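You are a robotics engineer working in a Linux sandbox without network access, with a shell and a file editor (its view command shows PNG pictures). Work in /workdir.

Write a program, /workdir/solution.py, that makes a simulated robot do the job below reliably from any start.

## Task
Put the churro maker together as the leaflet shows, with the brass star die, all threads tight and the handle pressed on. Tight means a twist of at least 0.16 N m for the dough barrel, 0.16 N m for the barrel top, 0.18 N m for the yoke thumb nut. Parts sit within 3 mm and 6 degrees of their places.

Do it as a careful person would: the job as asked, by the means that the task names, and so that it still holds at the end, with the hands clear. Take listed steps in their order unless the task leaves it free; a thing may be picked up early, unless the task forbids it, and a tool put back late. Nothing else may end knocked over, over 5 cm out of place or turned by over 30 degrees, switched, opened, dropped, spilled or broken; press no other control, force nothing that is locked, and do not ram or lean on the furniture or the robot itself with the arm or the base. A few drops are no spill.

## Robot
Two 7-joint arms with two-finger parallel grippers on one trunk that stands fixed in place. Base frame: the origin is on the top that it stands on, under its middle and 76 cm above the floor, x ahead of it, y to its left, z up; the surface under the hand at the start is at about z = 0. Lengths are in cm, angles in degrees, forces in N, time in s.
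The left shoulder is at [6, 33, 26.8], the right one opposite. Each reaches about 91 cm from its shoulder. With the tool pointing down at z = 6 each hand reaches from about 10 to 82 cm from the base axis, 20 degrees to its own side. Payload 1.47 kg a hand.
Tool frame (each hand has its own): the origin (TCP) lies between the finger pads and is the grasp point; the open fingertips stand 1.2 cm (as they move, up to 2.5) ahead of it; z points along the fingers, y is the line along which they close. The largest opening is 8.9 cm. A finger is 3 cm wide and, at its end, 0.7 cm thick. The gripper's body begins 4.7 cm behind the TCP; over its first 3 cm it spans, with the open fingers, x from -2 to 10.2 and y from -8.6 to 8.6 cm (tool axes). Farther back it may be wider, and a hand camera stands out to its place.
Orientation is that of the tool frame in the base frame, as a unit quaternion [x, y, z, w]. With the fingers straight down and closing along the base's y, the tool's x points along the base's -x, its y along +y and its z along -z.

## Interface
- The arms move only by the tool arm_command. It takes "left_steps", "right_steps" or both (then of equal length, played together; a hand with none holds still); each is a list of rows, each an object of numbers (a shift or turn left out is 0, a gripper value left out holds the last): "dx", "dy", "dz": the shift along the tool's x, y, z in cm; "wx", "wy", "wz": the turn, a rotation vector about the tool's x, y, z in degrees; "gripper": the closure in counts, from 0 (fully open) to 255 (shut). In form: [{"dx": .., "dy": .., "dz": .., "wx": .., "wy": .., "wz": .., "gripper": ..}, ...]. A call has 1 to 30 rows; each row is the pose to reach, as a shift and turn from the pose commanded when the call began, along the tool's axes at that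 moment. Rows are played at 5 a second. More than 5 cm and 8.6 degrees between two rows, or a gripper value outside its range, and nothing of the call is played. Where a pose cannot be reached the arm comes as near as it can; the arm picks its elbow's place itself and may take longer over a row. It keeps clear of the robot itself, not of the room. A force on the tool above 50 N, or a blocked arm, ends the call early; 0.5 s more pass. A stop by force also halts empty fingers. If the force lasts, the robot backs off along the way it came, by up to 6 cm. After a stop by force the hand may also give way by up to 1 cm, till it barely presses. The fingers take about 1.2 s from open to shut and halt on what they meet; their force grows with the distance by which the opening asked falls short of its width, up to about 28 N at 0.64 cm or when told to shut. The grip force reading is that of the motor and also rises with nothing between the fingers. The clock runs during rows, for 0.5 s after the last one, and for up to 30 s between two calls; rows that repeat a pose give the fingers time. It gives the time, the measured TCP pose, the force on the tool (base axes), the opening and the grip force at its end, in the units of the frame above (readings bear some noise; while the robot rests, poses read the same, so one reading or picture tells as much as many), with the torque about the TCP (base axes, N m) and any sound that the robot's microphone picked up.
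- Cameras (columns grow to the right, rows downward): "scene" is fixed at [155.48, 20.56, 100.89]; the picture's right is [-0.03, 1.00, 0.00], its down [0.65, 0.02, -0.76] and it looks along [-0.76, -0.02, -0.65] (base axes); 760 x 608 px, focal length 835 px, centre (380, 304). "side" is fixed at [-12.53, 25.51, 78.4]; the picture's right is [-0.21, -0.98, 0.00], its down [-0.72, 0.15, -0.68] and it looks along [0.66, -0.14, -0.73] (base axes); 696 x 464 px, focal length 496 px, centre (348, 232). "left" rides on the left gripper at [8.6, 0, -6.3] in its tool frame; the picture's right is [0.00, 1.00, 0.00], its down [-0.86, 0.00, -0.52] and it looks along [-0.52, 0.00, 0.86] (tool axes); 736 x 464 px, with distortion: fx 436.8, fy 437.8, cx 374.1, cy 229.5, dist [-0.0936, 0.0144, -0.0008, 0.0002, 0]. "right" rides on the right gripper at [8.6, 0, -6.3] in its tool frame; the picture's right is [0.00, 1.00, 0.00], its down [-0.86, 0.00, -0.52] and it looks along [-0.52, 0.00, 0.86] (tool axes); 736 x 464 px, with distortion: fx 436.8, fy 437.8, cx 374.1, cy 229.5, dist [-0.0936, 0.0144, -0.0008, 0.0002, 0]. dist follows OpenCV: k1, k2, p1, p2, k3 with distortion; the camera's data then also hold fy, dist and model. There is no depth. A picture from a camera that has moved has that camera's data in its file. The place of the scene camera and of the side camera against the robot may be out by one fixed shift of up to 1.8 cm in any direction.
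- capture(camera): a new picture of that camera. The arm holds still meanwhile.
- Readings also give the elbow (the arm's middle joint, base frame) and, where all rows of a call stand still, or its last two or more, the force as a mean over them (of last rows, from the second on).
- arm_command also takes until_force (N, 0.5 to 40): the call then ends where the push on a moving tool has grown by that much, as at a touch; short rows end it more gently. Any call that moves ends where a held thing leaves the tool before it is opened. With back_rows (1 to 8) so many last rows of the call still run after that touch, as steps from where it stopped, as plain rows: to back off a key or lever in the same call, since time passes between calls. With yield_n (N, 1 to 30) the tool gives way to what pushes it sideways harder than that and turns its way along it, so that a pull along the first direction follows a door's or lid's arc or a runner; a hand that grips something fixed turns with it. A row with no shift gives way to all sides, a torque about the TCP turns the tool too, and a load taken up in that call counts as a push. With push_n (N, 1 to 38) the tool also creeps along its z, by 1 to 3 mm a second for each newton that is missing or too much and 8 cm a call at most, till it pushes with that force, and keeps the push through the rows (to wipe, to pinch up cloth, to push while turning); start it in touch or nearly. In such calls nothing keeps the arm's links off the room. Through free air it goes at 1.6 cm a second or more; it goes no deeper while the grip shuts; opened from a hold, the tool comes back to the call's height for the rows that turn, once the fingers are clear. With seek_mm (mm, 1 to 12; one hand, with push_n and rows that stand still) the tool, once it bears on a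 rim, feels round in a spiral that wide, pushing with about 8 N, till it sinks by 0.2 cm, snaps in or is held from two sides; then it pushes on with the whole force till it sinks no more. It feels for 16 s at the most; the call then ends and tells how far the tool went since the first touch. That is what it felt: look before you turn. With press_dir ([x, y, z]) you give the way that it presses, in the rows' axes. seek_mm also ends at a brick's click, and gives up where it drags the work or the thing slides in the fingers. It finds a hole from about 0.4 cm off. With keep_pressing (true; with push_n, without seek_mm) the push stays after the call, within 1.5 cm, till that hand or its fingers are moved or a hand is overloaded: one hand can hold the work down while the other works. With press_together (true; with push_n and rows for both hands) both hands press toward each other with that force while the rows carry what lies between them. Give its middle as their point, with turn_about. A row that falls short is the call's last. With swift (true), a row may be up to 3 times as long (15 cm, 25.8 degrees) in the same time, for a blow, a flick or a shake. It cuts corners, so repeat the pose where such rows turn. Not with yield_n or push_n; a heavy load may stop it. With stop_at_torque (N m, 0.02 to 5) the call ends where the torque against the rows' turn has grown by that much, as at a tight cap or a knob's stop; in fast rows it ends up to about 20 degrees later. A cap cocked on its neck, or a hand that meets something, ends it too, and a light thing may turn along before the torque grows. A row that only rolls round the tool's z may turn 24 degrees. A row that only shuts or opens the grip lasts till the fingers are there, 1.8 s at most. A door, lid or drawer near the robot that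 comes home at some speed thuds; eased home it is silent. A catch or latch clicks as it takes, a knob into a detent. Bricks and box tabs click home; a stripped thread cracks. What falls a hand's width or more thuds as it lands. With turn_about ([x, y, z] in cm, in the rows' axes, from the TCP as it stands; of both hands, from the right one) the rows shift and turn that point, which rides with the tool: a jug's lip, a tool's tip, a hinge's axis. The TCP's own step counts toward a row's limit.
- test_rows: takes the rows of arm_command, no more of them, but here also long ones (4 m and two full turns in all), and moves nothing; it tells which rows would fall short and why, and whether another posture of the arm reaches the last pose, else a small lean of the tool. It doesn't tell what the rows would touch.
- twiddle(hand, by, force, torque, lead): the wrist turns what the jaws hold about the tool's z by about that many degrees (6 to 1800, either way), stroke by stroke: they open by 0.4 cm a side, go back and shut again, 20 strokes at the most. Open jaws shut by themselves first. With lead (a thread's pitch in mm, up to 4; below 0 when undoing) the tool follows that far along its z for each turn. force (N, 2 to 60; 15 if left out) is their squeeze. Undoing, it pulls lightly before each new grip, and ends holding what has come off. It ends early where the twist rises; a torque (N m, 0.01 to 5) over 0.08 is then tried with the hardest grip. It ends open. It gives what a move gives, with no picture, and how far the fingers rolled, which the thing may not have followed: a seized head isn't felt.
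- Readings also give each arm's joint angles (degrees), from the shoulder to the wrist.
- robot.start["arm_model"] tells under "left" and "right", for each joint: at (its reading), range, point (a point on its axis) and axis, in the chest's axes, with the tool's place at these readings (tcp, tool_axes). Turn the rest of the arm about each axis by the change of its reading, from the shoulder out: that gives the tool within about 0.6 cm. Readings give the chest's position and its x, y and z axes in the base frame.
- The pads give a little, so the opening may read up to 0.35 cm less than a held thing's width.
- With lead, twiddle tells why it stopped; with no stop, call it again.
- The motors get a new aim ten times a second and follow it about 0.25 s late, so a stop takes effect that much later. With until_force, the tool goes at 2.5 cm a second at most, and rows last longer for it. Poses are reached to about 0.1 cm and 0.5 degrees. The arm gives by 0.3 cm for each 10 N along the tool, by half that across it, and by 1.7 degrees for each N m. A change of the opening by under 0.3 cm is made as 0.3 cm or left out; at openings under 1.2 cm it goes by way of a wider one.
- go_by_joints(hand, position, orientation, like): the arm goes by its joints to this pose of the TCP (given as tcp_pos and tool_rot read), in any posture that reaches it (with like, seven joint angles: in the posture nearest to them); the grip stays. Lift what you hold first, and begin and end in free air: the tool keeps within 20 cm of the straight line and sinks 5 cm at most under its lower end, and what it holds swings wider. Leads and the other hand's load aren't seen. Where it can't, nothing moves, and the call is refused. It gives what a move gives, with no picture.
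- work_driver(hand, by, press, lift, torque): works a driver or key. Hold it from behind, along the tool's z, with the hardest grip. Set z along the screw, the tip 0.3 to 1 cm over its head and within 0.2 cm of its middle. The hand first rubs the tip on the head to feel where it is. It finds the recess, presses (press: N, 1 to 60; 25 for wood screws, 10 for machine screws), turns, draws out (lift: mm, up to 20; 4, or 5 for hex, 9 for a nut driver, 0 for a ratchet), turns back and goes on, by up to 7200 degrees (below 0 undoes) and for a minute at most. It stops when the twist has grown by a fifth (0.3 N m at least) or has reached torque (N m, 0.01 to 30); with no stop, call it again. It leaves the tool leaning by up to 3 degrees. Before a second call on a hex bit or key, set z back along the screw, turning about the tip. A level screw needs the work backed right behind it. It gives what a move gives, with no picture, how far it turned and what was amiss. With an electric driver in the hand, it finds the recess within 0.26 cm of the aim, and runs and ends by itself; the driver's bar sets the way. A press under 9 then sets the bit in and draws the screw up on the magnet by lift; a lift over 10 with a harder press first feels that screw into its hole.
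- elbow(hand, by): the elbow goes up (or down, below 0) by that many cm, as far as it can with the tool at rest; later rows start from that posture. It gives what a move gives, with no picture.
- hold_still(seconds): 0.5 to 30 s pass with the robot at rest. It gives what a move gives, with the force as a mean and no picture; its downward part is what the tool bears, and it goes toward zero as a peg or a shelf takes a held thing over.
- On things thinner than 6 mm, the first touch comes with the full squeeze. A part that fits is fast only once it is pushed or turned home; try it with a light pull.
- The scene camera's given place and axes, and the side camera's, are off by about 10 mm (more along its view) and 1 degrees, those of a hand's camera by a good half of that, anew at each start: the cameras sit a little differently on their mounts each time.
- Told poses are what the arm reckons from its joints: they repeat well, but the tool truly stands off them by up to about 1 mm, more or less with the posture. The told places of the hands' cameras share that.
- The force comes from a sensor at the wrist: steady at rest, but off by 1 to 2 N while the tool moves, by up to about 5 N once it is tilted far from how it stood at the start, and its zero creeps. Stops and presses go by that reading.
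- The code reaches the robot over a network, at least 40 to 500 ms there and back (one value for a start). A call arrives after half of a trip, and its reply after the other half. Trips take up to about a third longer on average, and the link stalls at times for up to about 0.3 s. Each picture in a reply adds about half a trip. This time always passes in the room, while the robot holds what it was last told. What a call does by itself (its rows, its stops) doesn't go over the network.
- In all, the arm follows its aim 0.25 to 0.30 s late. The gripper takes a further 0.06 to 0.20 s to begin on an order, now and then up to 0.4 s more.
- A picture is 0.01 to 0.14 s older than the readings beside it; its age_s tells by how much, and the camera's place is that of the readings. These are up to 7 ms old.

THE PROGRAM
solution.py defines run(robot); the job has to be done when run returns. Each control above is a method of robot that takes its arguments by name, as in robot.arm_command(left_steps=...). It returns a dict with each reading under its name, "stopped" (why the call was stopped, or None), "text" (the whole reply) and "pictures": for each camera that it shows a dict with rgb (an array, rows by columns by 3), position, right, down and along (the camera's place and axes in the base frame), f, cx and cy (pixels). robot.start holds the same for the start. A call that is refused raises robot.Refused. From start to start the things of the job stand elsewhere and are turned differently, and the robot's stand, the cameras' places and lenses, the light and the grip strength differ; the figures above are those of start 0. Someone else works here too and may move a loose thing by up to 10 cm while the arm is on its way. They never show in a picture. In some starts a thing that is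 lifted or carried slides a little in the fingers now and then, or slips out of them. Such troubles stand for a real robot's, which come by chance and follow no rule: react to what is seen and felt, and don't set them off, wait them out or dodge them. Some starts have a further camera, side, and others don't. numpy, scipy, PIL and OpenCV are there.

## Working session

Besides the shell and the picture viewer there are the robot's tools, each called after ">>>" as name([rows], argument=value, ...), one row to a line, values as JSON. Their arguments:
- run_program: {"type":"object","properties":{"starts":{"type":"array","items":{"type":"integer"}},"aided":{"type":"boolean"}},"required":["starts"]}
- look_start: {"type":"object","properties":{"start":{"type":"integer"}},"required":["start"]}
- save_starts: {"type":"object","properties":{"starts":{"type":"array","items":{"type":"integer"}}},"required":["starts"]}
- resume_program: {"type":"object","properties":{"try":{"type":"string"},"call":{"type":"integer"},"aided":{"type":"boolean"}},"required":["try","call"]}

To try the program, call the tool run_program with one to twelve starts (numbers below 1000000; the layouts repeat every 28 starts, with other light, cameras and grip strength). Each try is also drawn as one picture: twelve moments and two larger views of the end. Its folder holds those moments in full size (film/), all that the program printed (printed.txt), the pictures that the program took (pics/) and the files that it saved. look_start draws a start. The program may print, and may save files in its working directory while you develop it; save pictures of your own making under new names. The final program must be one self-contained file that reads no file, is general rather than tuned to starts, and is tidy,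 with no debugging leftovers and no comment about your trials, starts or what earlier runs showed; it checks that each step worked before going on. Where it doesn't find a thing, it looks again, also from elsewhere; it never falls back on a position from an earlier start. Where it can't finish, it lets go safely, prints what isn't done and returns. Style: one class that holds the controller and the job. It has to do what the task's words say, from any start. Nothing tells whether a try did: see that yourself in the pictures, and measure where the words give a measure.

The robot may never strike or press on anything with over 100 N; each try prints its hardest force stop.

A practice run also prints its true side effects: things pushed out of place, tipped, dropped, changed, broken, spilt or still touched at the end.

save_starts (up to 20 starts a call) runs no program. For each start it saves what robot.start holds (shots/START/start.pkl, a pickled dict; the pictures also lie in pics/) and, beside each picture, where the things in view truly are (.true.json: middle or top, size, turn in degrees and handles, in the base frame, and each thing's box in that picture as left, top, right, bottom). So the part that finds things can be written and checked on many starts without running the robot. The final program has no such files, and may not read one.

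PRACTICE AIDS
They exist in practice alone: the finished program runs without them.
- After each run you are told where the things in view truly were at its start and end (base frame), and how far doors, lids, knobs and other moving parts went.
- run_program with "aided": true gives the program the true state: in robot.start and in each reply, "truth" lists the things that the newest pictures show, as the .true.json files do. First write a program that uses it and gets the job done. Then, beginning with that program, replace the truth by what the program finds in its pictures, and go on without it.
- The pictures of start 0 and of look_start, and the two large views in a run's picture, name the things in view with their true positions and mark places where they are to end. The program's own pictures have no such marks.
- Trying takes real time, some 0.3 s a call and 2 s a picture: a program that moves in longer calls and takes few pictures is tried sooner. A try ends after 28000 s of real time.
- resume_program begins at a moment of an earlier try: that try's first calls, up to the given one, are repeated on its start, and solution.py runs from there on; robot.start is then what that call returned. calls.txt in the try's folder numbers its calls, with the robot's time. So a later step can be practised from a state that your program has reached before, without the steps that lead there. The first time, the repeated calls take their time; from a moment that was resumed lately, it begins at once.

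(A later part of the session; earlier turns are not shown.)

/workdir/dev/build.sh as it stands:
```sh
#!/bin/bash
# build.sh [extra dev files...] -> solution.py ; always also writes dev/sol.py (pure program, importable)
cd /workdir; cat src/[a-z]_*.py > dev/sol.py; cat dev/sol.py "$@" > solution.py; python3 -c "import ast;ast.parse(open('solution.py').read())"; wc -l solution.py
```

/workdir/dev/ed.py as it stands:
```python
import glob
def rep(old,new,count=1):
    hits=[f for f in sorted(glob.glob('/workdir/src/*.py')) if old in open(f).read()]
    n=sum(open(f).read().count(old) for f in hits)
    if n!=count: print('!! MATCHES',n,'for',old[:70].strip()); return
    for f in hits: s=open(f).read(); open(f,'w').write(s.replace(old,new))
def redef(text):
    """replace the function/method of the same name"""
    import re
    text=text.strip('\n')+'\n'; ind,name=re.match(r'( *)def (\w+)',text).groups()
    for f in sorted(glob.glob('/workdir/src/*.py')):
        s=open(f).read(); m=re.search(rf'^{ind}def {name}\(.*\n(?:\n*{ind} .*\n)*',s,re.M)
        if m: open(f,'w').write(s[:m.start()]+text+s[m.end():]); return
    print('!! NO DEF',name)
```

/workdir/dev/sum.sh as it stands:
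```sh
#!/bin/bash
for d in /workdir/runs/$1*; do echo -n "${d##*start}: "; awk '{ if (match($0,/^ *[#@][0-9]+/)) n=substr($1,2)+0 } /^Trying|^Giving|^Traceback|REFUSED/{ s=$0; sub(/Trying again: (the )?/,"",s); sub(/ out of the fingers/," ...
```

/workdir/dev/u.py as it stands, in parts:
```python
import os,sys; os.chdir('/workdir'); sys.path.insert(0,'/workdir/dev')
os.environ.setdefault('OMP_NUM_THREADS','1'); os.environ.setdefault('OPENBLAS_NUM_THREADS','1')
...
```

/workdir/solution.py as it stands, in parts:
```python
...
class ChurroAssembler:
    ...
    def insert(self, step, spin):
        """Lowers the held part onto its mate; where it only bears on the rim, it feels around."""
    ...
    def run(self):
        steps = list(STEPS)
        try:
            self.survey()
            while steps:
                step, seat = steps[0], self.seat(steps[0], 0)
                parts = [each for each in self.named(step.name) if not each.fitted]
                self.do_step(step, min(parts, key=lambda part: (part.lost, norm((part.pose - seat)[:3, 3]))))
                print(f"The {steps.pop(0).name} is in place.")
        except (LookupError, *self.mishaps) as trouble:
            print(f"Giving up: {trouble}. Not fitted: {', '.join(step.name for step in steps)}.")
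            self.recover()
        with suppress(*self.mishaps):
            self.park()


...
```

```bash
cd /workdir && cat src/d_vision.py
```

```text
# ---------------------------------------------------------------- seeing

DIRECTIONS = 8
FINE = np.float32(256)    # a view's image is kept in this many steps to the grey level
SURE, LIKELY = 0.48, 0.33    # scores of a fit


def make_view(picture, mount=None, fingers=()):
    """A picture ready for use; mount is the shared correction to a hand camera's told place."""
    told = np.eye(4)
    told[:3] = np.c_[picture["right"], picture["down"], picture["along"], picture["position"]]
    image = cv2.GaussianBlur(np.asarray(picture["rgb"], np.float32), (0, 0), 0.7)
    dist = picture.get("dist")
    return Record(image=(image * FINE).astype(np.uint16), colours=colour_maps(image), maps={},
                  size=np.array(image.shape[1::-1]), told=told, fingers=list(fingers),
                  mount=np.eye(4) if mount is None else mount,
                  focal=np.array([picture["f"], picture.get("fy") or picture["f"]]),
                  middle=np.array([picture["cx"], picture["cy"]]), dist=np.zeros(5) if dist is None else dist)


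def eye_of(view):
    return view.told @ view.mount


def project(view, points):
    """Pixels of points in the base frame; those far outside the picture land far outside, too."""
    eye = eye_of(view)
    local = (points - eye[:3, 3]) @ eye[:3, :3]
    x, y = np.clip(local[..., :2] / np.maximum(local[..., 2:], 1e-3), -1.4, 1.4).T
    k1, k2, p1, p2, k3 = view.dist
    r2 = x * x + y * y
    gain = 1 + r2 * (k1 + r2 * (k2 + r2 * k3)) + 2 * (p1 * y + p2 * x)
    return np.array([x * gain + p2 * r2, y * gain + p1 * r2]).T * view.focal + view.middle


def in_picture(view, pixels, border=4):
    return ((pixels > border) & (pixels < view.size - 1 - border)).all(-1)


def hidden(eye, points, screens):
    """Which points lie behind any of the (solid, pose) pairs."""
    behind = np.zeros(len(points), bool)
    rays, lengths = unit(points - eye), norm(points - eye)
    for solid, pose in screens:
        offset = apply(pose, solid.centre) - eye
        near = ~behind & ((rays @ offset) ** 2 > offset @ offset - solid.radius ** 2)
        if near.any():
            reach, _ = cast(solid, (eye - pose[:3, 3]) @ pose[:3, :3], rays[near] @ pose[:3, :3], 0.02)
            behind[near] = reach < lengths[near]
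    return behind


def sees(view, points, screens=()):
    shown = in_picture(view, project(view, points))
    shown[shown] = ~hidden(eye_of(view)[:3, 3], points[shown], view.fingers + list(screens))
    return shown


def colour_maps(image):
    """For each of the models' colours, how well each pixel matches it (0 to 255)."""
    hue, sat, value = cv2.split(cv2.cvtColor(cv2.blur(image, (3, 3)) / 255, cv2.COLOR_RGB2HSV))
    hue = wrap(hue)
    return np.array([(255 * match).astype(np.uint8) for match in (
        ramp(abs(hue + 150), 45, 25) * ramp(sat, 0.05, 0.2) * ramp(value, 0.05, 0.15),
        ramp(abs(hue), 15, 9) * ramp(sat, 0.4, 0.6) * ramp(value, 0.2, 0.35),
        ramp(hue + 45 * sat, 62, 70) * ramp(hue, 100, 70) * ramp(sat, 0.2, 0.35),
        ramp(sat, 0.42, 0.28) * ramp(value, 0.35, 0.6),
        ramp(sat, 0.52, 0.25) * ramp(value, 0.1, 0.3),
        ramp(abs(hue - 23), 8, 4) * ramp(sat + 0.45 * value, 0.8, 0.93),
        ramp(abs(hue - 35), 11, 7) * ramp(sat, 0.25, 0.4) * ramp(value, 0.3, 0.5),
        ramp(value, 0.5, 0.2))])


def search_maps(view, level):
    """Edge strength by direction, then the colour maps, all shrunk by the factor level."""
    if "edges" not in view.maps:
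        gx, gy = (cv2.Sobel(view.image, cv2.CV_32F, *order, scale=1 / 8 / float(FINE)) for order in ((1, 0), (0, 1)))
        xx, yy, xy = (cv2.blur(np.einsum("ijk,ijk->ij", a, b), (3, 3)) for a, b in ((gx, gx), (gy, gy), (gx, gy)))
        size = np.hypot(xx - yy, 2 * xy) + 1e-6
        strength = np.sqrt(size)
        strength = np.maximum(strength - 0.8 * cv2.blur(strength, (7, 7)), 0) / (view.image.max(2) / FINE + 40)
        strength = 255 * strength / (strength + 0.015)
        view.maps["edges"] = [
            (strength * np.maximum(((xx - yy) * np.cos(a) + 2 * xy * np.sin(a)) / size, 0) ** 2).astype(np.uint8)
            for a in np.arange(DIRECTIONS, dtype=np.float32) * 2 * np.pi / DIRECTIONS]
    if level not in view.maps:
        spread = np.ones((level | 1, level | 1), np.uint8)
        layers = [cv2.dilate(m, spread) for m in view.maps["edges"]] + list(view.colours)
        view.maps[level] = np.array([cv2.blur(m, spread.shape)[::level, ::level] for m in layers])
    return view.maps[level]


def trace(solid, pose, view, screens=(), most=400):
    """The solid's edges as the view shows them: points, pixels and the directions across them."""
    eye = eye_of(view)[:3, 3]
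    local = (eye - pose[:3, 3]) @ pose[:3, :3]
    x, radius, z = solid.walls.T
    bearing = np.arctan2(local[1], local[0] - x)
    half = np.arccos(np.minimum(radius / (np.hypot(local[0] - x, local[1]) + 1e-9), 1))
    edges = np.vstack([solid.edges] + [
        np.array([x + radius * np.cos(a), radius * np.sin(a), z, 0 * z, 0 * z, 1 + 0 * z]).T[half > 0]
        for a in (bearing - half, bearing + half)])
    edges = edges[~hidden(local, edges[:, :3], [(solid, np.eye(4))])]
    edges = edges[::len(edges) // most + 1]
    points, along = apply(pose, edges[:, :3]), edges[:, 3:] @ pose[:3, :3].T
    pixels = project(view, points)
    shown = in_picture(view, pixels) & ~hidden(eye, points, view.fingers + list(screens))
    points, along, pixels = points[shown], along[shown], pixels[shown]
    tangent = unit(project(view, points + 0.01 * along) - pixels)
    across = np.cross(unit(points - eye), along)
    return Record(points=points, pixels=pixels, normal=tangent[:, ::-1] * [-1, 1], across=unit(across),
                  weight=norm(across), share=shown.sum() / max(len(shown), 1))


def flanks(solid, pose, view, edges, by):
    """Pixels to both sides of the edges, the model's colour there, and whether they lie on it."""
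    eye = eye_of(view)[:3, 3]
    sides = np.array([-by, by])[:, None, None]
    rays = unit(unit(edges.points - eye) + sides / view.focal[0] * edges.across).reshape(-1, 3)
    reach, colour = cast(solid, (eye - pose[:3, 3]) @ pose[:3, :3], rays @ pose[:3, :3])
    on, colour = np.isfinite(reach).reshape(2, -1), colour.reshape(2, -1)
    return edges.pixels + sides * edges.normal, np.where(on, colour, colour[::-1]), on


def nearest_edges(view, edges, reach):
    """How many pixels across each model edge the picture has one, and how clear that is."""
    steps = np.arange(-reach - 1, reach + 1.01, 0.5)
    line = edges.pixels[:, None] + steps[:, None] * edges.normal[:, None]
    aside = 1.5 * edges.normal[:, None, ::-1] * [1, -1]
    strips = [cv2.remap(view.image, (line + k * aside).astype(np.float32), None, cv2.INTER_LINEAR,
                        borderMode=cv2.BORDER_REPLICATE) / FINE for k in (-1, 0, 1)]
    mean = sum(strips) / 3
    rise = norm(mean[:, 2:] - mean[:, :-2])
    before, peak, after = rise[:, :-2], rise[:, 1:-1], rise[:, 2:]
    askew = norm(strips[2] - strips[0])[:, 2:-2] / 3
    contrast = np.maximum(peak - 1.5 * askew, 0) / (mean[:, 2:-2].max(2) + 40)
    clear = (peak > before) * (peak >= after) * contrast ** 2 / (contrast ** 2 + 0.03 ** 2)
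    liking = clear * contrast ** 0.25 * np.exp(-(steps[2:-2] / reach) ** 2)
    best = np.arange(len(line)), liking.argmax(1)
    bend = np.minimum(before[best] - 2 * peak[best] + after[best], -1e-6)
    return steps[2:-2][best[1]] + np.clip((before[best] - after[best]) / bend / 4, -0.5, 0.5), clear[best]


def edge_equations(solid, pose, view, reach, screens=()):
    """Weighted equations that draw the model's edges onto the picture's.

    The columns are: shift and turn of the solid about its centre (base axes), shift and turn of the
    camera (its own axes), and the miss.
    """
    edges = trace(solid, pose, view, screens, 150 if reach > 2 else 400)
    if len(edges.points) < 8:
        return np.zeros((0, 13))
    miss, clear = nearest_edges(view, edges, reach)
    gain = ((project(view, edges.points + 0.01 * edges.across) - edges.pixels) * edges.normal).sum(1) / 0.01
    rate, eye = edges.across * gain[:, None], eye_of(view)
    weight = np.sqrt(edges.weight * clear / (1 + (miss / max(0.6, reach / 3)) ** 2)) / max(1.5, reach)
    return weight[:, None] * np.c_[
        rate, np.radians(np.cross(edges.points - apply(pose, solid.centre), rate)),
        -rate @ eye[:3, :3], -np.radians(np.cross(edges.points - eye[:3, 3], rate)) @ eye[:3, :3], miss]


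def refine(solid, pose, views, slack, reaches=(8, 5, 3, 2, 2), screens=(), mount=None):
    """Fits a pose to the views' edges, and with it a camera's mount if one is given.

    slack tells how far the pose may stray: three shifts and three turns.
    """
    prior = pose
    hold = np.diag(1 / np.r_[slack, np.full(6, 1e-4 if mount is None else 0.5)])
    for reach in reaches:
        centre = apply(pose, solid.centre)
        strayed = np.r_[centre - apply(prior, solid.centre), turn_of(pose @ inverse(prior)),
                        np.zeros(6) if mount is None else np.r_[mount[:3, 3], turn_of(mount)]]
        rows = [np.c_[hold, -hold @ strayed]]
        for view in views:
            rows.append(edge_equations(solid, pose, view, reach, screens))
            rows[-1][:, 6:12] *= view.mount is mount
        rows = np.vstack(rows)
        change = np.linalg.solve(rows[:, :12].T @ rows[:, :12], rows[:, :12].T @ rows[:, 12])
        pose = shift(centre + change[:3]) @ turn(change[3:6]) @ shift(-centre) @ pose
        if mount is not None:
            mount[:] = mount @ shift(change[6:9]) @ turn(change[9:])
    return pose


def agreement(solid, pose, view, screens=(), blur=1.0):
    """How much of the solid the view shows, and how well its edges and its colours agree there."""
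    edges = trace(solid, pose, view, screens, 200)
    if len(edges.points) < 8:
        return 0.0, 0.0, 0.0
    miss, clear = nearest_edges(view, edges, 2 * blur)
    pixels, colour, on = flanks(solid, pose, view, edges, 2.5)
    column, row = np.rint(pixels).astype(int).transpose(2, 0, 1)
    match = view.colours[colour, row, column] / 255
    rim = on[0] != on[1]
    shape = np.average(clear * np.exp(-0.5 * (miss / blur) ** 2), weights=edges.weight * (1 + 2 * rim) + 1e-9)
    tint = (match * on).sum() / max(on.sum(), 1) - 0.5 * (match * ~on * rim).sum() / max(rim.sum(), 1)
    return edges.share ** 2, shape, tint


def score(solid, pose, views, screens=(), blur=1.0, doubt=0.5):
    """How sure it is, from 0 to 1, that the views show the solid in this pose."""
    share, shape, tint = np.array([agreement(solid, pose, view, screens, blur) for view in views]).reshape(-1, 3).T
    evidence = share.sum() + doubt
    return share @ shape / evidence * (0.3 + 0.7 * ramp(share @ tint / evidence, 0, 0.25))


def merit(solid, pose, views, screens=(), blur=1.0, doubt=0.5):
    """Ranks poses of one solid: of two that agree alike, the one that explains more edges is better."""
    extent = sum(trace(solid, pose, view, screens, 9999).weight.sum() for view in views)
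    return score(solid, pose, views, screens, blur, doubt) * extent ** 0.3


def scan(solid, pose, view, reach):
    """Slides the solid level by up to reach cm: the best match, and the pose that gives it."""
    centre = apply(pose, solid.centre)
    pixel, *beside = project(view, centre + np.array([0 * X, X, Y]))
    slope = (np.array(beside) - pixel).T
    scale = np.linalg.norm(slope, 2)
    level = int(np.clip(round(scale * max(0.12, solid.radius / 25)), 1, 8))
    edges = trace(solid, pose, view, most=90)
    if edges.share < 0.3:
        return 0.0, pose
    pixels, colour, on = flanks(solid, pose, view, edges, 1.5 + level)
    rim = on[0] != on[1]
    direction = np.rint(heading(edges.normal) * DIRECTIONS / 180).astype(int) % DIRECTIONS
    shape = edges.weight * (1 + 2 * rim)
    tint = on / max(on.sum(), 1) - 0.7 * ~on * rim / max(rim.sum(), 1)
    weights = np.r_[0.7 * shape / shape.sum(), 0.3 * tint.ravel()].astype(np.float32)
    layers = np.r_[direction, DIRECTIONS + colour.ravel()][weights != 0]
    cells = np.rint(np.vstack([edges.pixels, *pixels]) / level).astype(int)[weights != 0]
    span = int(reach * scale / level) + 1
    maps = search_maps(view, level)
    low, high = cells.min(0) - span, cells.max(0) + span + 1
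    before, after = np.maximum(-low, 0), np.maximum(high - maps.shape[:0:-1], 0)
    patch = np.pad(maps[:, low[1] + before[1]:high[1], low[0] + before[0]:high[0]],
                   [(0, 0), (before[1], after[1]), (before[0], after[0])], constant_values=40)
    column, row = (cells - cells.min(0)).T
    windows = sliding_window_view(patch, (2 * span + 1,) * 2, axis=(1, 2))[layers, row, column]
    match = np.einsum("i,ijk->jk", weights[weights != 0], windows) / 255
    offset = (np.array(np.unravel_index(match.argmax(), match.shape))[::-1] - span) * level
    return match.max(), shift(np.r_[np.linalg.lstsq(slope, offset)[0], 0]) @ pose
```

```bash
cd /workdir && python3 - <<'EOF'
import sys; sys.path.insert(0,'/workdir/dev')
from ed import *
rep('        except (LookupError, *self.mishaps) as trouble:\n','        except Exception as trouble:    # whatever ends the job, the hand lets go safely\n')
EOF
dev/build.sh; python3 - <<'EOF'
import re,ast
s=open('/workdir/solution.py').read(); L=s.split('\n')
for i in range(2,len(L)):
    if L[i].startswith(' ') and L[i-1]=='' and L[i-2]=='': print('double blank',i+1,L[i][:60])
    if i>2 and L[i-1]==L[i-2]==L[i-3]=='': print('triple',i)
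    if len(L[i])>120 or L[i]!=L[i].rstrip(): print('long',i+1)
    if re.match(r'(def|class|@|# ---)',L[i]) and not (L[i-1]==L[i-2]=='' or L[i-1].startswith('@') or L[i-2].startswith('# ---')): print('needs 2',i+1,L[i][:50])
t=ast.parse(s)
names=[n.name for n in ast.walk(t) if isinstance(n,ast.FunctionDef)]+[x.id for n in t.body if isinstance(n,ast.Assign) for x in ast.walk(n.targets[0]) if isinstance(x,ast.Name)]+[a.asname or a.name for n in t.body if isinstance(n,(ast.Import,ast.ImportFrom)) for a in n.names]
print([n for n in names if len(re.findall(r'\b'+n+r'\b',s))<2])
for f in ast.walk(t):
    if isinstance(f,ast.FunctionDef):
        st={x.id for x in ast.walk(f) if isinstance(x,ast.Name) and isinstance(x.ctx,ast.Store)}|{a.arg for a in f.args.args}; ld={x.id for x in ast.walk(f) if isinstance(x,ast.Name) and isinstance(x.ctx,ast.Load)}
        if st-ld-{'_','self'}: print(f.name,st-ld)
EOF
```

```text
1844 solution.py
needs 2 339 # ------------------------------------------------
needs 2 530 # ------------------------------------------------
needs 2 887 # ------------------------------------------------
double blank 1138     # ------------------------------------------------------
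['__init__']
```

```bash
cd /workdir && python3 - <<'EOF'
import glob
F=sorted(glob.glob('src/[a-z]_*.py'))
for i,f in enumerate(F):
    s=open(f).read().strip('\n')
    open(f,'w').write(('' if i==0 else '\n' if s.startswith(' ') else '\n\n')+s+'\n')
EOF
dev/build.sh; sed -n '336,341p;529,533p;887,891p;1136,1141p' solution.py | cut -c1-70; dev/build.sh dev/rec.py dev/trace.py; rm -f runs/01[0-9]*/rec*.pkl runs/02[0-3]*/rec*.pkl; df -h . | tail -1
```

```text
1846 solution.py
    make_step("handle", "plunger", 23.0, 23.6, 23.7, 25.5, is_round=Fa
]


# ---------------------------------------------------------------- the

    return shift(-max(4.5 - z[abs(x) < 4].min(initial=0), 5.5) * Z)


# ---------------------------------------------------------------- see

    return refine(STAND, pose, views, LEVEL, screens=screens, mount=mo


# ---------------------------------------------------------------- the

        if hand not in self.mounts:
            self.calibrate_closely(self.calibrate())
        self.flip(flipped)

    # ------------------------------------------------------------ fin

1919 solution.py
/dev/vda        252G   15G   67G  18% /
```

>>> run_program(starts=[336,337,338,339,340,341,342,343,344,345,346,347])

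```text
start 336: the program ran to its end; ended at 1165 s after 642 calls; force stops 0; side effects: none; picture: runs/034_start336/film.png
truly, at the start (base frame, cm): churro maker stand middle [51.5, 8.3, 4.4], turned 35.0 degrees; drip saucer middle [31.7, 0.0, 1.7], turned 39.0 degrees; two-armed yoke middle [15.2, 5.6, 1.8], turned 51.0 degrees; star die middle [22.4, -13.8, 1.6], turned -142.0 degrees; die gasket middle [24.0, -6.3, 1.9], turned 39.0 degrees; dough plunger middle [66.7, 39.5, 8.2], turned 39.0 degrees; yoke thumb nut middle [73.2, 10.0, 2.0], turned 56.0 degrees; yoke thumb nut middle [81.7, 29.0, 2.0], turned -153.0 degrees; dough barrel middle [65.5, 28.2, 3.6], turned 91.0 degrees; barrel top middle [75.1, 46.6, 1.1], turned -29.0 degrees; cross handle middle [73.2, 33.1, 2.0], turned -42.0 degrees; plain die middle [38.1, -7.7, 2.6], turned 39.0 degrees; churro maker leaflet middle [35.4, 43.4, 13.3], turned 42.0 degrees; churro die board middle [27.2, -2.4, 1.2], turned 39.0 degrees
truly, at the end (base frame, cm): churro maker stand middle [51.5, 8.3, 4.4], turned 35.0 degrees; drip saucer middle [51.5, 8.4, 2.6], turned 90.0 degrees; two-armed yoke middle [51.5, 8.3, 7.5], turned 36.0 degrees; star die middle [51.6, 8.3, 7.7], turned -153.0 degrees; die gasket middle [51.6, 8.4, 9.2], turned 66.0 degrees; dough plunger middle [51.5, 8.3, 16.8], turned 45.0 degrees; yoke thumb nut middle [46.4, 4.7, 8.7], turned 22.0 degrees; yoke thumb nut middle [56.5, 11.9, 8.7], turned 169.0 degrees; dough barrel middle [51.5, 8.3, 13.2], turned 46.0 degrees; barrel top middle [51.5, 8.3, 18.9], turned -58.0 degrees; cross handle middle [51.5, 8.3, 24.0], turned 36.0 degrees; churro maker leaflet middle [35.4, 43.4, 13.3], turned 42.0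 degrees
Trying again: the barrel isn't where it was.
END sim 1165 real 1640 cpu 125 calls 642

start 337: the program ran to its end; ended at 1206 s after 662 calls; force stops 0; side effects: none; picture: runs/034_start337/film.png
truly, at the start (base frame, cm): churro maker stand middle [53.3, 36.5, 4.4], turned 32.0 degrees; drip saucer middle [39.3, 23.2, 1.7], turned 55.0 degrees; two-armed yoke middle [22.3, 26.5, 1.8], turned 146.0 degrees; star die middle [46.4, 3.6, 1.6], turned 105.0 degrees; die gasket middle [33.6, 15.0, 1.9], turned 55.0 degrees; dough plunger middle [71.5, 56.5, 8.2], turned -165.0 degrees; yoke thumb nut middle [55.0, 72.7, 2.0], turned 12.0 degrees; yoke thumb nut middle [66.6, 73.6, 2.0], turned -140.0 degrees; dough barrel middle [54.7, 64.3, 6.4], turned 55.0 degrees; barrel top middle [79.9, 72.4, 1.1], turned -95.0 degrees; cross handle middle [64.9, 64.2, 2.0], turned -133.0 degrees; plain die middle [47.5, 17.5, 2.6], turned 55.0 degrees; churro die board middle [35.6, 19.7, 1.2], turned 55.0 degrees; churro maker leaflet middle [27.2, 68.5, 13.3], turned 45.0 degrees; churro barrel board middle [65.5, 62.3, 0.7], turned 55.0 degrees
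truly, at the end (base frame, cm): churro maker stand middle [53.2, 36.5, 4.4], turned 32.0 degrees; drip saucer middle [53.3, 36.5, 2.6], turned 43.0 degrees; two-armed yoke middle [53.2, 36.5, 7.5], turned -148.0 degrees; star die middle [53.2, 36.5, 7.7], turned 133.0 degrees; die gasket middle [53.2, 36.6, 9.2], turned 65.0 degrees; dough plunger middle [53.2, 36.5, 16.8], turned -178.0 degrees; yoke thumb nut middle [48.0, 33.2, 8.7], turned -76.0 degrees; yoke thumb nut middle [58.5, 39.8, 8.7], turned -177.0 degrees; dough barrel middle [53.2, 36.5, 13.2], turned -82.0 degrees; barrel top middle [53.2, 36.5, 18.9], turned 23.0 degrees; cross handle middle [53.2, 36.5, 24.0], turned -148.0 degrees; churro die board middle [35.6, 19.7, 1.2], turned 55.0 degrees; plain die middle [47.5, 17.5, 2.6], turned 55.0 degrees
Trying again: the fingers didn't get the thumb nut.
END sim 1206 real 1621 cpu 100 calls 662

start 338: the program ran to its end; ended at 1525 s after 772 calls; force stops 0; side effects: none; picture: runs/034_start338/film.png
truly, at the start (base frame, cm): churro maker stand middle [46.8, 19.8, 4.4], turned 32.0 degrees; drip saucer middle [34.4, 3.9, 1.7], turned 39.0 degrees; two-armed yoke middle [18.7, 3.3, 1.8], turned -140.0 degrees; star die middle [30.1, -10.4, 2.5], turned -160.0 degrees; die gasket middle [26.7, -2.4, 1.9], turned 39.0 degrees; dough plunger middle [71.5, 41.5, 8.2], turned 106.0 degrees; yoke thumb nut middle [66.1, 26.7, 2.0], turned 114.0 degrees; yoke thumb nut middle [84.1, 27.1, 2.0], turned 91.0 degrees; dough barrel middle [60.2, 39.4, 6.4], turned 39.0 degrees; barrel top middle [73.0, 31.9, 2.0], turned -174.0 degrees; cross handle middle [83.2, 38.9, 1.1], turned 127.0 degrees; churro maker leaflet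 middle [33.9, 51.8, 13.3], turned 42.0 degrees; plain die middle [40.7, -3.8, 2.6], turned 39.0 degrees; churro die board middle [29.9, 1.5, 1.2], turned 39.0 degrees
truly, at the end (base frame, cm): churro maker stand middle [46.8, 19.8, 4.4], turned 31.0 degrees; drip saucer middle [46.8, 19.7, 2.6], turned -169.0 degrees; two-armed yoke middle [46.9, 19.8, 7.5], turned 31.0 degrees; star die middle [46.9, 19.7, 7.7], turned -83.0 degrees; die gasket middle [46.9, 19.7, 9.2], turned 76.0 degrees; dough plunger middle [46.9, 19.8, 16.8], turned -93.0 degrees; yoke thumb nut middle [41.6, 16.6, 8.7], turned 41.0 degrees; yoke thumb nut middle [52.1, 23.0, 8.7], turned -89.0 degrees; dough barrel middle [46.9, 19.8, 13.2], turned 95.0 degrees; barrel top middle [46.9, 19.8, 18.8], turned -121.0 degrees; cross handle middle [46.9, 19.8, 24.0], turned 30.0 degrees; churro maker leaflet middle [33.9, 51.8, 13.3], turned 42.0 degrees
Trying again: the handle slipped out of the fingers.
END sim 1525 real 2053 cpu 203 calls 772

start 339: the program ran to its end; ended at 1259 s after 620 calls; force stops 0; side effects: none; picture: runs/034_start339/film.png
truly, at the start (base frame, cm): churro maker stand middle [51.5, 16.0, 4.4], turned 36.0 degrees; drip saucer middle [34.0, 1.1, 1.7], turned 36.0 degrees; two-armed yoke middle [16.0, 7.0, 1.8], turned -138.0 degrees; star die middle [22.2, -15.1, 1.6], turned 131.0 degrees; die gasket middle [25.9, -4.7, 1.9], turned 36.0 degrees; dough plunger middle [74.6, 45.7, 7.3], turned 44.0 degrees; yoke thumb nut middle [52.8, 37.5, 1.1], turned -143.0 degrees; yoke thumb nut middle [71.6, 22.7, 2.0], turned -49.0 degrees; dough barrel middle [62.1, 34.9, 6.4], turned 36.0 degrees; barrel top middle [79.3, 29.4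, 2.0], turned 162.0 degrees; cross handle middle [86.4, 22.8, 2.0], turned 33.0 degrees; churro maker leaflet middle [37.4, 45.8, 13.3], turned 33.0 degrees; plain die middle [39.9, -7.0, 2.6], turned 36.0 degrees; churro die board middle [29.4, -1.0, 1.2], turned 36.0 degrees; churro barrel board middle [71.6, 29.4, 0.7], turned 36.0 degrees
truly, at the end (base frame, cm): churro maker stand middle [51.5, 16.1, 4.4], turned 36.0 degrees; drip saucer middle [51.6, 16.1, 2.6], turned 58.0 degrees; two-armed yoke middle [51.6, 16.1, 7.5], turned -144.0 degrees; star die middle [51.6, 16.1, 7.7], turned 106.0 degrees; die gasket middle [51.6, 16.1, 9.2], turned 67.0 degrees; dough plunger middle [51.6, 16.1, 16.8], turned 3.0 degrees; yoke thumb nut middle [46.5, 12.4, 8.7], turned -87.0 degrees; yoke thumb nut middle [56.5, 19.7, 8.7], turned -56.0 degrees; dough barrel middle [51.6, 16.1, 13.2], turned 67.0 degrees; barrel top middle [51.6, 16.1, 18.9], turned 149.0 degrees; cross handle middle [51.6, 16.1, 24.0], turned 36.0 degrees; churro maker leaflet middle [37.4, 45.8, 13.3], turned 33.0 degrees
END sim 1259 real 1713 cpu 112 calls 620

start 340: the program ran to its end; ended at 1500 s after 697 calls; force stops 0; side effects: none; picture: runs/034_start340/film.png
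truly, at the start (base frame, cm): churro maker stand middle [43.8, 30.7, 4.4], turned 41.0 degrees; drip saucer middle [32.6, 15.8, 1.7], turned 56.0 degrees; two-armed yoke middle [14.8, 19.2, 1.8], turned 173.0 degrees; star die middle [43.0, 0.0, 1.6], turned 84.0 degrees; die gasket middle [27.1, 7.5, 1.9], turned 56.0 degrees; dough plunger middle [55.7, 68.5, 8.2], turned 172.0 degrees; yoke thumb nut middle [62.4, 41.9, 2.0], turned 50.0 degrees; yoke thumb nut middle [55.5, 61.6, 2.0], turned -86.0 degrees; dough barrel middle [48.5, 55.8, 3.6], turned -44.0 degrees; barrel top middle [59.0, 51.0, 2.0], turned -10.0 degrees; cross handle middle [65.0, 64.0, 1.7], turned -43.0 degrees; plain die middle [41.0, 10.3, 2.6], turned 56.0 degrees; churro maker leaflet middle [20.9, 61.2, 13.3], turned 56.0 degrees; churro barrel board middle [57.9, 55.5, 0.7], turned 56.0 degrees; churro die board middle [29.0, 12.2, 1.2], turned 56.0 degrees
truly, at the end (base frame, cm): churro maker stand middle [43.8, 30.7, 4.4], turned 40.0 degrees; drip saucer middle [43.9, 30.7, 2.6], turned -39.0 degrees; two-armed yoke middle [43.8, 30.6, 7.5], turned -140.0 degrees; star die middle [43.8, 30.6, 7.7], turned 21.0 degrees; die gasket middle [43.9, 30.6, 9.2], turned 89.0 degrees; dough plunger middle [43.7, 30.7, 16.8], turned -101.0 degrees; yoke thumb nut middle [39.1, 26.7, 8.7], turned -34.0 degrees; yoke thumb nut middle [48.5, 34.8, 8.7], turned -68.0 degrees; dough barrel middle [43.8, 30.6, 13.2], turned -45.0 degrees; barrel top middle [43.8, 30.6, 18.9], turned 40.0 degrees; cross handle middle [43.7, 30.7, 24.0], turned -139.0 degrees; plain die middle [40.9, 10.3, 2.6], turned 56.0 degrees; churro maker leaflet middle [20.9, 61.2, 13.3], turned 56.0 degrees
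Trying again: the fingers met something on the way to the thumb nut.
END sim 1500 real 1932 cpu 149 calls 697

start 341: the program ran to its end; ended at 1379 s after 702 calls; force stops 0; side effects: none; picture: runs/034_start341/film.png
truly, at the start (base frame, cm): churro maker stand middle [50.7, 32.7, 4.4], turned 51.0 degrees; drip saucer middle [39.2, 15.2, 1.7], turned 48.0 degrees; two-armed yoke middle [22.3, 19.6, 1.8], turned -85.0 degrees; star die middle [43.1, -5.3, 1.8], turned -119.0 degrees; die gasket middle [32.4, 7.8, 1.9], turned 48.0 degrees; dough plunger middle [61.0, 58.4, 8.2], turned -173.0 degrees; yoke thumb nut middle [63.9, 69.8, 1.1], turned 108.0 degrees; yoke thumb nut middle [70.8, 60.8, 2.0], turned 147.0 degrees; dough barrel middle [69.0, 48.4, 3.6], turned -103.0 degrees; barrel top middle [85.6, 57.8, 1.1], turned 117.0 degrees; cross handle middle [80.0, 38.7, 2.0], turned -146.0 degrees; plain die middle [46.5, 8.5, 2.6], turned 48.0 degrees; churro maker leaflet middle [33.2, 60.6, 13.3], turned 42.0 degrees; churro die board middle [35.0, 12.2, 1.2], turned 48.0 degrees
truly, at the end (base frame, cm): churro maker stand middle [50.7, 32.7, 4.4], turned 51.0 degrees; drip saucer middle [50.7, 32.6, 2.6], turned 173.0 degrees; two-armed yoke middle [50.7, 32.6, 7.5], turned 51.0 degrees; star die middle [50.7, 32.6, 7.7], turned 12.0 degrees; die gasket middle [50.7, 32.5, 9.2], turned 84.0 degrees; dough plunger middle [50.7, 32.7, 16.8], turned 133.0 degrees; yoke thumb nut middle [54.6, 37.5, 8.7], turned -115.0 degrees; yoke thumb nut middle [46.8, 27.8, 8.7], turned 95.0 degrees; dough barrel middle [50.7, 32.6, 13.2], turned 51.0 degrees; barrel top middle [50.7, 32.6, 18.9], turned 100.0 degrees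; cross handle middle [50.7, 32.7, 24.0], turned -128.0 degrees; churro maker leaflet middle [33.2, 60.6, 13.3], turned 42.0 degrees; churro die board middle [35.0, 12.2, 1.2], turned 48.0 degrees
Trying again: the thumb nut slipped out of the fingers.
END sim 1379 real 1842 cpu 128 calls 702

start 342: the program ran to its end; ended at 1155 s after 645 calls; force stops 0; side effects: none; picture: runs/034_start342/film.png
truly, at the start (base frame, cm): churro maker stand middle [45.3, 36.0, 4.4], turned 48.0 degrees; drip saucer middle [33.7, 21.7, 1.7], turned 60.0 degrees; two-armed yoke middle [18.3, 21.0, 1.8], turned 107.0 degrees; star die middle [44.3, 6.2, 1.6], turned -14.0 degrees; die gasket middle [28.7, 13.0, 1.9], turned 60.0 degrees; dough plunger middle [54.9, 78.9, 7.3], turned -2.0 degrees; yoke thumb nut middle [57.4, 53.2, 2.0], turned 150.0 degrees; yoke thumb nut middle [66.1, 60.4, 2.0], turned -136.0 degrees; dough barrel middle [57.6, 61.9, 3.6], turned -175.0 degrees; barrel top middle [65.6, 52.9, 2.0], turned 167.0 degrees; cross handle middle [65.2, 72.8, 1.7], turned 31.0 degrees; churro maker leaflet middle [19.2, 65.4, 13.3], turned 67.0 degrees; plain die middle [42.4, 16.6, 2.6], turned 60.0 degrees; churro die board middle [30.3, 17.9, 1.2], turned 60.0 degrees
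truly, at the end (base frame, cm): churro maker stand middle [45.3, 36.1, 4.4], turned 48.0 degrees; drip saucer middle [45.4, 36.1, 2.6], turned 62.0 degrees; two-armed yoke middle [45.4, 36.0, 7.5], turned -132.0 degrees; star die middle [45.4, 36.1, 7.7], turned 11.0 degrees; die gasket middle [45.5, 36.1, 9.2], turned 98.0 degrees; dough plunger middle [45.4, 36.0, 16.8], turned -59.0 degrees; yoke thumb nut middle [41.1, 31.5, 8.7], turned -56.0 degrees; yoke thumb nut middle [49.5, 40.7, 8.7], turned 124.0 degrees; dough barrel middle [45.4, 36.0, 13.2], turned -60.0 degrees; barrel top middle [45.4, 36.0, 18.9], turned 122.0 degrees; cross handle middle [45.4, 36.0, 24.0], turned 48.0 degrees; plain die middle [42.4, 16.6, 2.6], turned 60.0 degrees; churro die board middle [30.3, 17.9, 1.2], turned 60.0 degrees
Trying again: the thumb nut slipped out of the fingers.
END sim 1155 real 1657 cpu 124 calls 645

start 343: the program ran to its end; ended at 1235 s after 673 calls; force stops 0; side effects: none; picture: runs/034_start343/film.png
truly, at the start (base frame, cm): churro maker stand middle [47.0, 17.4, 4.4], turned 35.0 degrees; drip saucer middle [33.4, 4.3, 1.7], turned 42.0 degrees; two-armed yoke middle [15.4, 9.1, 1.8], turned -113.0 degrees; star die middle [20.4, -8.4, 1.6], turned -160.0 degrees; die gasket middle [25.9, -2.3, 1.9], turned 42.0 degrees; dough plunger middle [79.8, 48.4, 7.3], turned -81.0 degrees; yoke thumb nut middle [60.6, 30.9, 2.0], turned 5.0 degrees; yoke thumb nut middle [71.4, 28.6, 2.0], turned -127.0 degrees; dough barrel middle [58.5, 39.6, 3.6], turned -81.0 degrees; barrel top middle [86.6, 38.2, 1.1], turned 69.0 degrees; cross handle middle [74.6, 37.0, 2.0], turned 132.0 degrees; churro maker leaflet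 middle [32.9, 50.8, 13.3], turned 39.0 degrees; plain die middle [40.1, -3.1, 2.6], turned 42.0 degrees; churro die board middle [29.0, 1.8, 1.2], turned 42.0 degrees; churro barrel board middle [67.9, 36.3, 0.7], turned 42.0 degrees
truly, at the end (base frame, cm): churro maker stand middle [47.0, 17.5, 4.4], turned 35.0 degrees; drip saucer middle [47.0, 17.4, 2.6], turned 47.0 degrees; two-armed yoke middle [47.0, 17.4, 7.5], turned -145.0 degrees; star die middle [46.9, 17.5, 7.7], turned -21.0 degrees; die gasket middle [47.0, 17.5, 9.2], turned 73.0 degrees; dough plunger middle [47.0, 17.4, 16.8], turned -121.0 degrees; yoke thumb nut middle [41.9, 13.9, 8.7], turned 168.0 degrees; yoke thumb nut middle [52.0, 21.0, 8.7], turned -146.0 degrees; dough barrel middle [47.0, 17.4, 13.2], turned 169.0 degrees; barrel top middle [47.0, 17.4, 18.9], turned 24.0 degrees; cross handle middle [47.0, 17.4, 24.0], turned 35.0 degrees; churro maker leaflet middle [32.9, 50.8, 13.3], turned 39.0 degrees
Trying again: the fingers didn't get the thumb nut.
END sim 1235 real 1700 cpu 115 calls 673

start 344: the program ran to its end; ended at 1192 s after 592 calls; force stops 0; side effects: none; picture: runs/034_start344/film.png
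truly, at the start (base frame, cm): churro maker stand middle [46.0, 38.1, 4.4], turned 45.0 degrees; drip saucer middle [31.9, 22.5, 1.7], turned 59.0 degrees; two-armed yoke middle [20.3, 5.1, 0.9], turned -28.0 degrees; star die middle [37.2, 11.4, 2.5], turned 105.0 degrees; die gasket middle [26.9, 13.9, 1.9], turned 59.0 degrees; dough plunger middle [63.9, 69.0, 8.2], turned 126.0 degrees; yoke thumb nut middle [49.6, 55.5, 2.0], turned 140.0 degrees; yoke thumb nut middle [70.6, 65.8, 2.0], turned -169.0 degrees; dough barrel middle [44.1, 64.7, 6.4], turned 59.0 degrees; barrel top middle [57.2, 60.2, 2.0], turned 34.0 degrees; cross handle middle [59.1, 76.9, 1.6], turned -147.0 degrees; plain die middle [40.6, 17.4, 2.6], turned 59.0 degrees; churro maker leaflet middle [16.3, 65.3, 13.3], turned 58.0 degrees; churro barrel board middle [55.0, 63.5, 0.7], turned 59.0 degrees; churro die board middle [28.5, 18.7, 1.2], turned 59.0 degrees
truly, at the end (base frame, cm): churro maker stand middle [46.0, 38.1, 4.4], turned 45.0 degrees; drip saucer middle [46.0, 38.1, 2.6], turned 45.0 degrees; two-armed yoke middle [46.0, 38.1, 7.5], turned 45.0 degrees; star die middle [46.0, 38.1, 7.7], turned -100.0 degrees; die gasket middle [46.0, 38.2, 9.2], turned 120.0 degrees; dough plunger middle [46.0, 38.1, 16.8], turned 111.0 degrees; yoke thumb nut middle [41.6, 33.7, 8.7], turned -139.0 degrees; yoke thumb nut middle [50.4, 42.5, 8.7], turned -62.0 degrees; dough barrel middle [46.0, 38.1, 13.2], turned 114.0 degrees; barrel top middle [46.0, 38.1, 18.9], turned 90.0 degrees; cross handle middle [46.0, 38.1, 24.0], turned -135.0 degrees; plain die middle [40.6, 17.4, 2.6], turned 59.0 degrees; churro die board middle [28.5, 18.7, 1.2], turned 59.0 degrees
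Trying again: the star die isn't where it was.
END sim 1192 real 1637 cpu 88 calls 592

start 345: the program ran to its end; ended at 1325 s after 629 calls; force stops 0; side effects: none; picture: runs/034_start345/film.png
truly, at the start (base frame, cm): churro maker stand middle [46.3, 24.4, 4.4], turned 46.0 degrees; drip saucer middle [22.0, 23.7, 1.7], turned 4.0 degrees; two-armed yoke middle [15.1, 8.0, 1.8], turned -162.0 degrees; star die middle [34.4, -7.9, 2.5], turned 93.0 degrees; die gasket middle [24.6, 2.2, 1.9], turned 46.0 degrees; dough plunger middle [73.1, 64.3, 0.9], turned -43.0 degrees; yoke thumb nut middle [66.6, 28.8, 2.0], turned -129.0 degrees; yoke thumb nut middle [78.8, 42.6, 2.0], turned 66.0 degrees; dough barrel middle [53.9, 50.6, 3.6], turned -92.0 degrees; barrel top middle [65.5, 48.1, 2.0], turned 20.0 degrees; cross handle middle [72.7, 35.4, 2.0], turned -42.0 degrees; churro maker leaflet middle [30.3, 53.9, 13.3], turned 46.0 degrees; plain die middle [38.8, 2.4, 2.6], turned 46.0 degrees; churro die board middle [27.4, 6.5, 1.2], turned 46.0 degrees; churro barrel board middle [63.7, 43.7, 0.7], turned 46.0 degrees
truly, at the end (base frame, cm): churro maker stand middle [46.3, 24.4, 4.4], turned 46.0 degrees; drip saucer middle [46.3, 24.4, 2.6], turned 21.0 degrees; two-armed yoke middle [46.3, 24.4, 7.5], turned -134.0 degrees; star die middle [46.3, 24.3, 7.7], turned 79.0 degrees; die gasket middle [46.3, 24.3, 9.2], turned 87.0 degrees; dough plunger middle [46.3, 24.5, 16.8], turned -86.0 degrees; yoke thumb nut middle [41.9, 19.9, 8.7], turned -75.0 degrees; yoke thumb nut middle [50.6, 28.8, 8.7], turned 62.0 degrees; dough barrel middle [46.3, 24.4, 13.2], turned -159.0 degrees; barrel top middle [46.3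, 24.4, 18.9], turned 29.0 degrees; cross handle middle [46.3, 24.5, 24.0], turned 45.0 degrees; churro maker leaflet middle [30.3, 53.9, 13.3], turned 46.0 degrees
END sim 1324 real 1808 cpu 157 calls 629

start 346: the program ran to its end; ended at 1426 s after 618 calls; force stops 0; side effects: none; picture: runs/034_start346/film.png
truly, at the start (base frame, cm): churro maker stand middle [46.3, 18.9, 4.4], turned 57.0 degrees; drip saucer middle [35.1, 4.4, 1.7], turned 44.0 degrees; two-armed yoke middle [18.8, 7.9, 1.8], turned -49.0 degrees; star die middle [41.4, -13.2, 1.6], turned -89.0 degrees; die gasket middle [27.9, -2.6, 1.9], turned 44.0 degrees; dough plunger middle [65.9, 43.7, 8.2], turned -92.0 degrees; yoke thumb nut middle [65.6, 33.2, 2.0], turned -40.0 degrees; yoke thumb nut middle [84.3, 30.8, 2.0], turned 123.0 degrees; dough barrel middle [58.1, 41.8, 6.4], turned 44.0 degrees; barrel top middle [72.7, 52.6, 1.1], turned -126.0 degrees; cross handle middle [77.8, 36.5, 2.0], turned 119.0 degrees; plain die middle [42.0, -2.8, 2.6], turned 44.0 degrees; churro maker leaflet middle [33.0, 50.9, 13.3], turned 39.0 degrees; churro die board middle [30.8, 1.6, 1.2], turned 44.0 degrees
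truly, at the end (base frame, cm): churro maker stand middle [46.2, 18.9, 4.4], turned 57.0 degrees; drip saucer middle [46.1, 18.9, 2.6], turned 115.0 degrees; two-armed yoke middle [46.3, 18.9, 7.5], turned 57.0 degrees; star die middle [46.3, 18.8, 7.7], turned 19.0 degrees; die gasket middle [46.3, 18.8, 9.2], turned 81.0 degrees; dough plunger middle [46.2, 18.9, 16.8], turned -6.0 degrees; yoke thumb nut middle [42.8, 13.7, 8.7], turned 72.0 degrees; yoke thumb nut middle [49.6, 24.1, 8.7], turned 50.0 degrees; dough barrel middle [46.3, 18.9, 13.2], turned 169.0 degrees; barrel top middle [46.3, 18.9, 18.8], turned -49.0 degrees; cross handle middle [46.2, 18.9, 24.0], turned 56.0 degrees; churro maker leaflet middle [33.0, 50.9, 13.3], turned 39.0 degrees
END sim 1426 real 1836 cpu 103 calls 618

start 347: the program ran to its end; ended at 1530 s after 705 calls; force stops 0; side effects: none; picture: runs/034_start347/film.png
truly, at the start (base frame, cm): churro maker stand middle [51.0, 26.1, 4.4], turned 45.0 degrees; drip saucer middle [35.5, 9.5, 1.7], turned 48.0 degrees; two-armed yoke middle [16.3, 9.9, 1.8], turned 52.0 degrees; star die middle [34.1, -6.1, 2.5], turned 88.0 degrees; die gasket middle [28.8, 2.1, 1.9], turned 48.0 degrees; dough plunger middle [72.3, 45.6, 8.2], turned 33.0 degrees; yoke thumb nut middle [69.5, 32.9, 2.0], turned 48.0 degrees; yoke thumb nut middle [79.8, 41.5, 2.0], turned 101.0 degrees; dough barrel middle [55.4, 48.7, 6.4], turned 48.0 degrees; barrel top middle [62.9, 42.0, 2.0], turned 48.0 degrees; cross handle middle [71.2, 53.1, 2.0], turned 140.0 degrees; churro maker leaflet middle [29.4, 55.1, 13.3], turned 41.0 degrees; plain die middle [43.0, 2.9, 2.6], turned 48.0 degrees; churro die board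 middle [31.4, 6.5, 1.2], turned 48.0 degrees
truly, at the end (base frame, cm): churro maker stand middle [50.9, 26.2, 4.4], turned 45.0 degrees; drip saucer middle [50.9, 26.2, 2.6], turned 139.0 degrees; two-armed yoke middle [50.9, 26.2, 7.5], turned -135.0 degrees; star die middle [51.0, 26.2, 7.7], turned 69.0 degrees; die gasket middle [51.0, 26.1, 9.2], turned 87.0 degrees; dough plunger middle [50.9, 26.3, 16.8], turned -102.0 degrees; yoke thumb nut middle [46.5, 21.8, 8.7], turned 123.0 degrees; yoke thumb nut middle [55.3, 30.5, 8.7], turned 79.0 degrees; dough barrel middle [50.9, 26.2, 13.2], turned 12.0 degrees; barrel top middle [50.9, 26.2, 18.8], turned 19.0 degrees; cross handle middle [50.9, 26.3, 24.0], turned 44.0 degrees; churro maker leaflet middle [29.4, 55.1, 13.3], turned 41.0 degrees
Trying again: the star die slipped out of the fingers.
END sim 1529 real 1959 cpu 149 calls 705
```

```bash
cd /workdir && cp -r src dev/src_034; dev/sum.sh 034; for d in runs/034*; do echo -n "${d##*start}: "; grep -B4 "screw: True" $d/log.txt | grep -oE "Tz[-0-9.]+ w[0-9.]+/[0-9.]+" | awk '{split($2,a,"/"); if (a[2]>10) t=$1; else if (t) {printf "%s(%s) ",t,$1; t=""}}'; echo; done; grep -l crack runs/03*/log.txt runs/029*/log.txt
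```

```text
336: 402 down 411 barrel isn't where it was. 419 LOST (631 snap) 634 press 
337: 61 drip saucer has turned in the fingers. 68 down 151 fingers didn't get the thumb nut. 547 down (651 snap) 654 press 
338: 211 down 324 star die slipped. 497 plunger slipped. 518 down 538 down (553 thud) + 574 down (588 thud) + 712 down 726 handle slipped. (762 snap) 764 press 
339: 133 down 574 down (610 snap) 612 press 
340: 95 down 141 thumb nut slipped. 167 fingers met something on the way to the thumb nut. 192 down 460 down 652 down (687 snap) 689 press 
341: 222 thumb nut slipped. + 260 down 360 down 468 down 588 down (692 snap) 694 press 
342: 125 thumb nut slipped. 147 down 429 down (635 snap) 637 press 
343: 221 fingers didn't get the thumb nut. 440 down 559 down (663 snap) 665 press 
344: 286 star die isn't where it was. (582 snap) 584 press 
345: 372 down 460 down 480 down (618 snap) 621 press 
346: 208 down 315 down (608 snap) 610 press 
347: 123 thumb nut slipped. 159 down (346 thud) 346 star die slipped. 380 down 399   #399 REFUSED go_by_joints it found no way there; nothing m 407 down 429 star die slipped. (695 snap) 697 press 
336: Tz0.29(Tz0.0) Tz0.27(Tz0.0) Tz0.26(Tz0.01) Tz0.25(Tz0.01) 
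337: Tz0.28(Tz0.0) Tz0.32(Tz0.01) Tz0.25(Tz0.02) Tz0.26(Tz0.02) 
338: Tz0.32(Tz0.01) Tz0.28(Tz0.0) Tz0.25(Tz0.01) Tz0.25(Tz0.01) 
339: Tz0.32(Tz0.02) Tz0.31(Tz0.04) Tz0.29(Tz0.03) Tz0.26(Tz0.03) 
340: Tz0.28(Tz0.01) Tz0.28(Tz0.01) Tz0.24(Tz0.0) Tz0.25(Tz0.0) 
341: Tz0.28(Tz0.02) Tz0.29(Tz0.01) Tz0.25(Tz0.0) Tz0.24(Tz0.0) 
342: Tz0.29(Tz0.0) Tz0.28(Tz0.01) Tz0.26(Tz0.01) Tz0.24(Tz0.0) 
343: Tz0.27(Tz0.0) Tz0.33(Tz0.0) Tz0.24(Tz0.01) Tz0.25(Tz0.01) 
344: Tz0.32(Tz0.0) Tz0.31(Tz-0.01) Tz0.26(Tz-0.01) Tz0.24(Tz0.0) 
345: Tz0.29(Tz0.0) Tz0.25(Tz-0.02) Tz0.24(Tz0.0) Tz0.26(Tz0.02) 
346: Tz0.27(Tz0.01) Tz0.27(Tz-0.01) Tz0.25(Tz0.0) Tz0.24(Tz-0.03) 
347: Tz0.26(Tz-0.02) Tz0.24(Tz-0.01) Tz0.28(Tz0.0) Tz0.23(Tz-0.01) 
```

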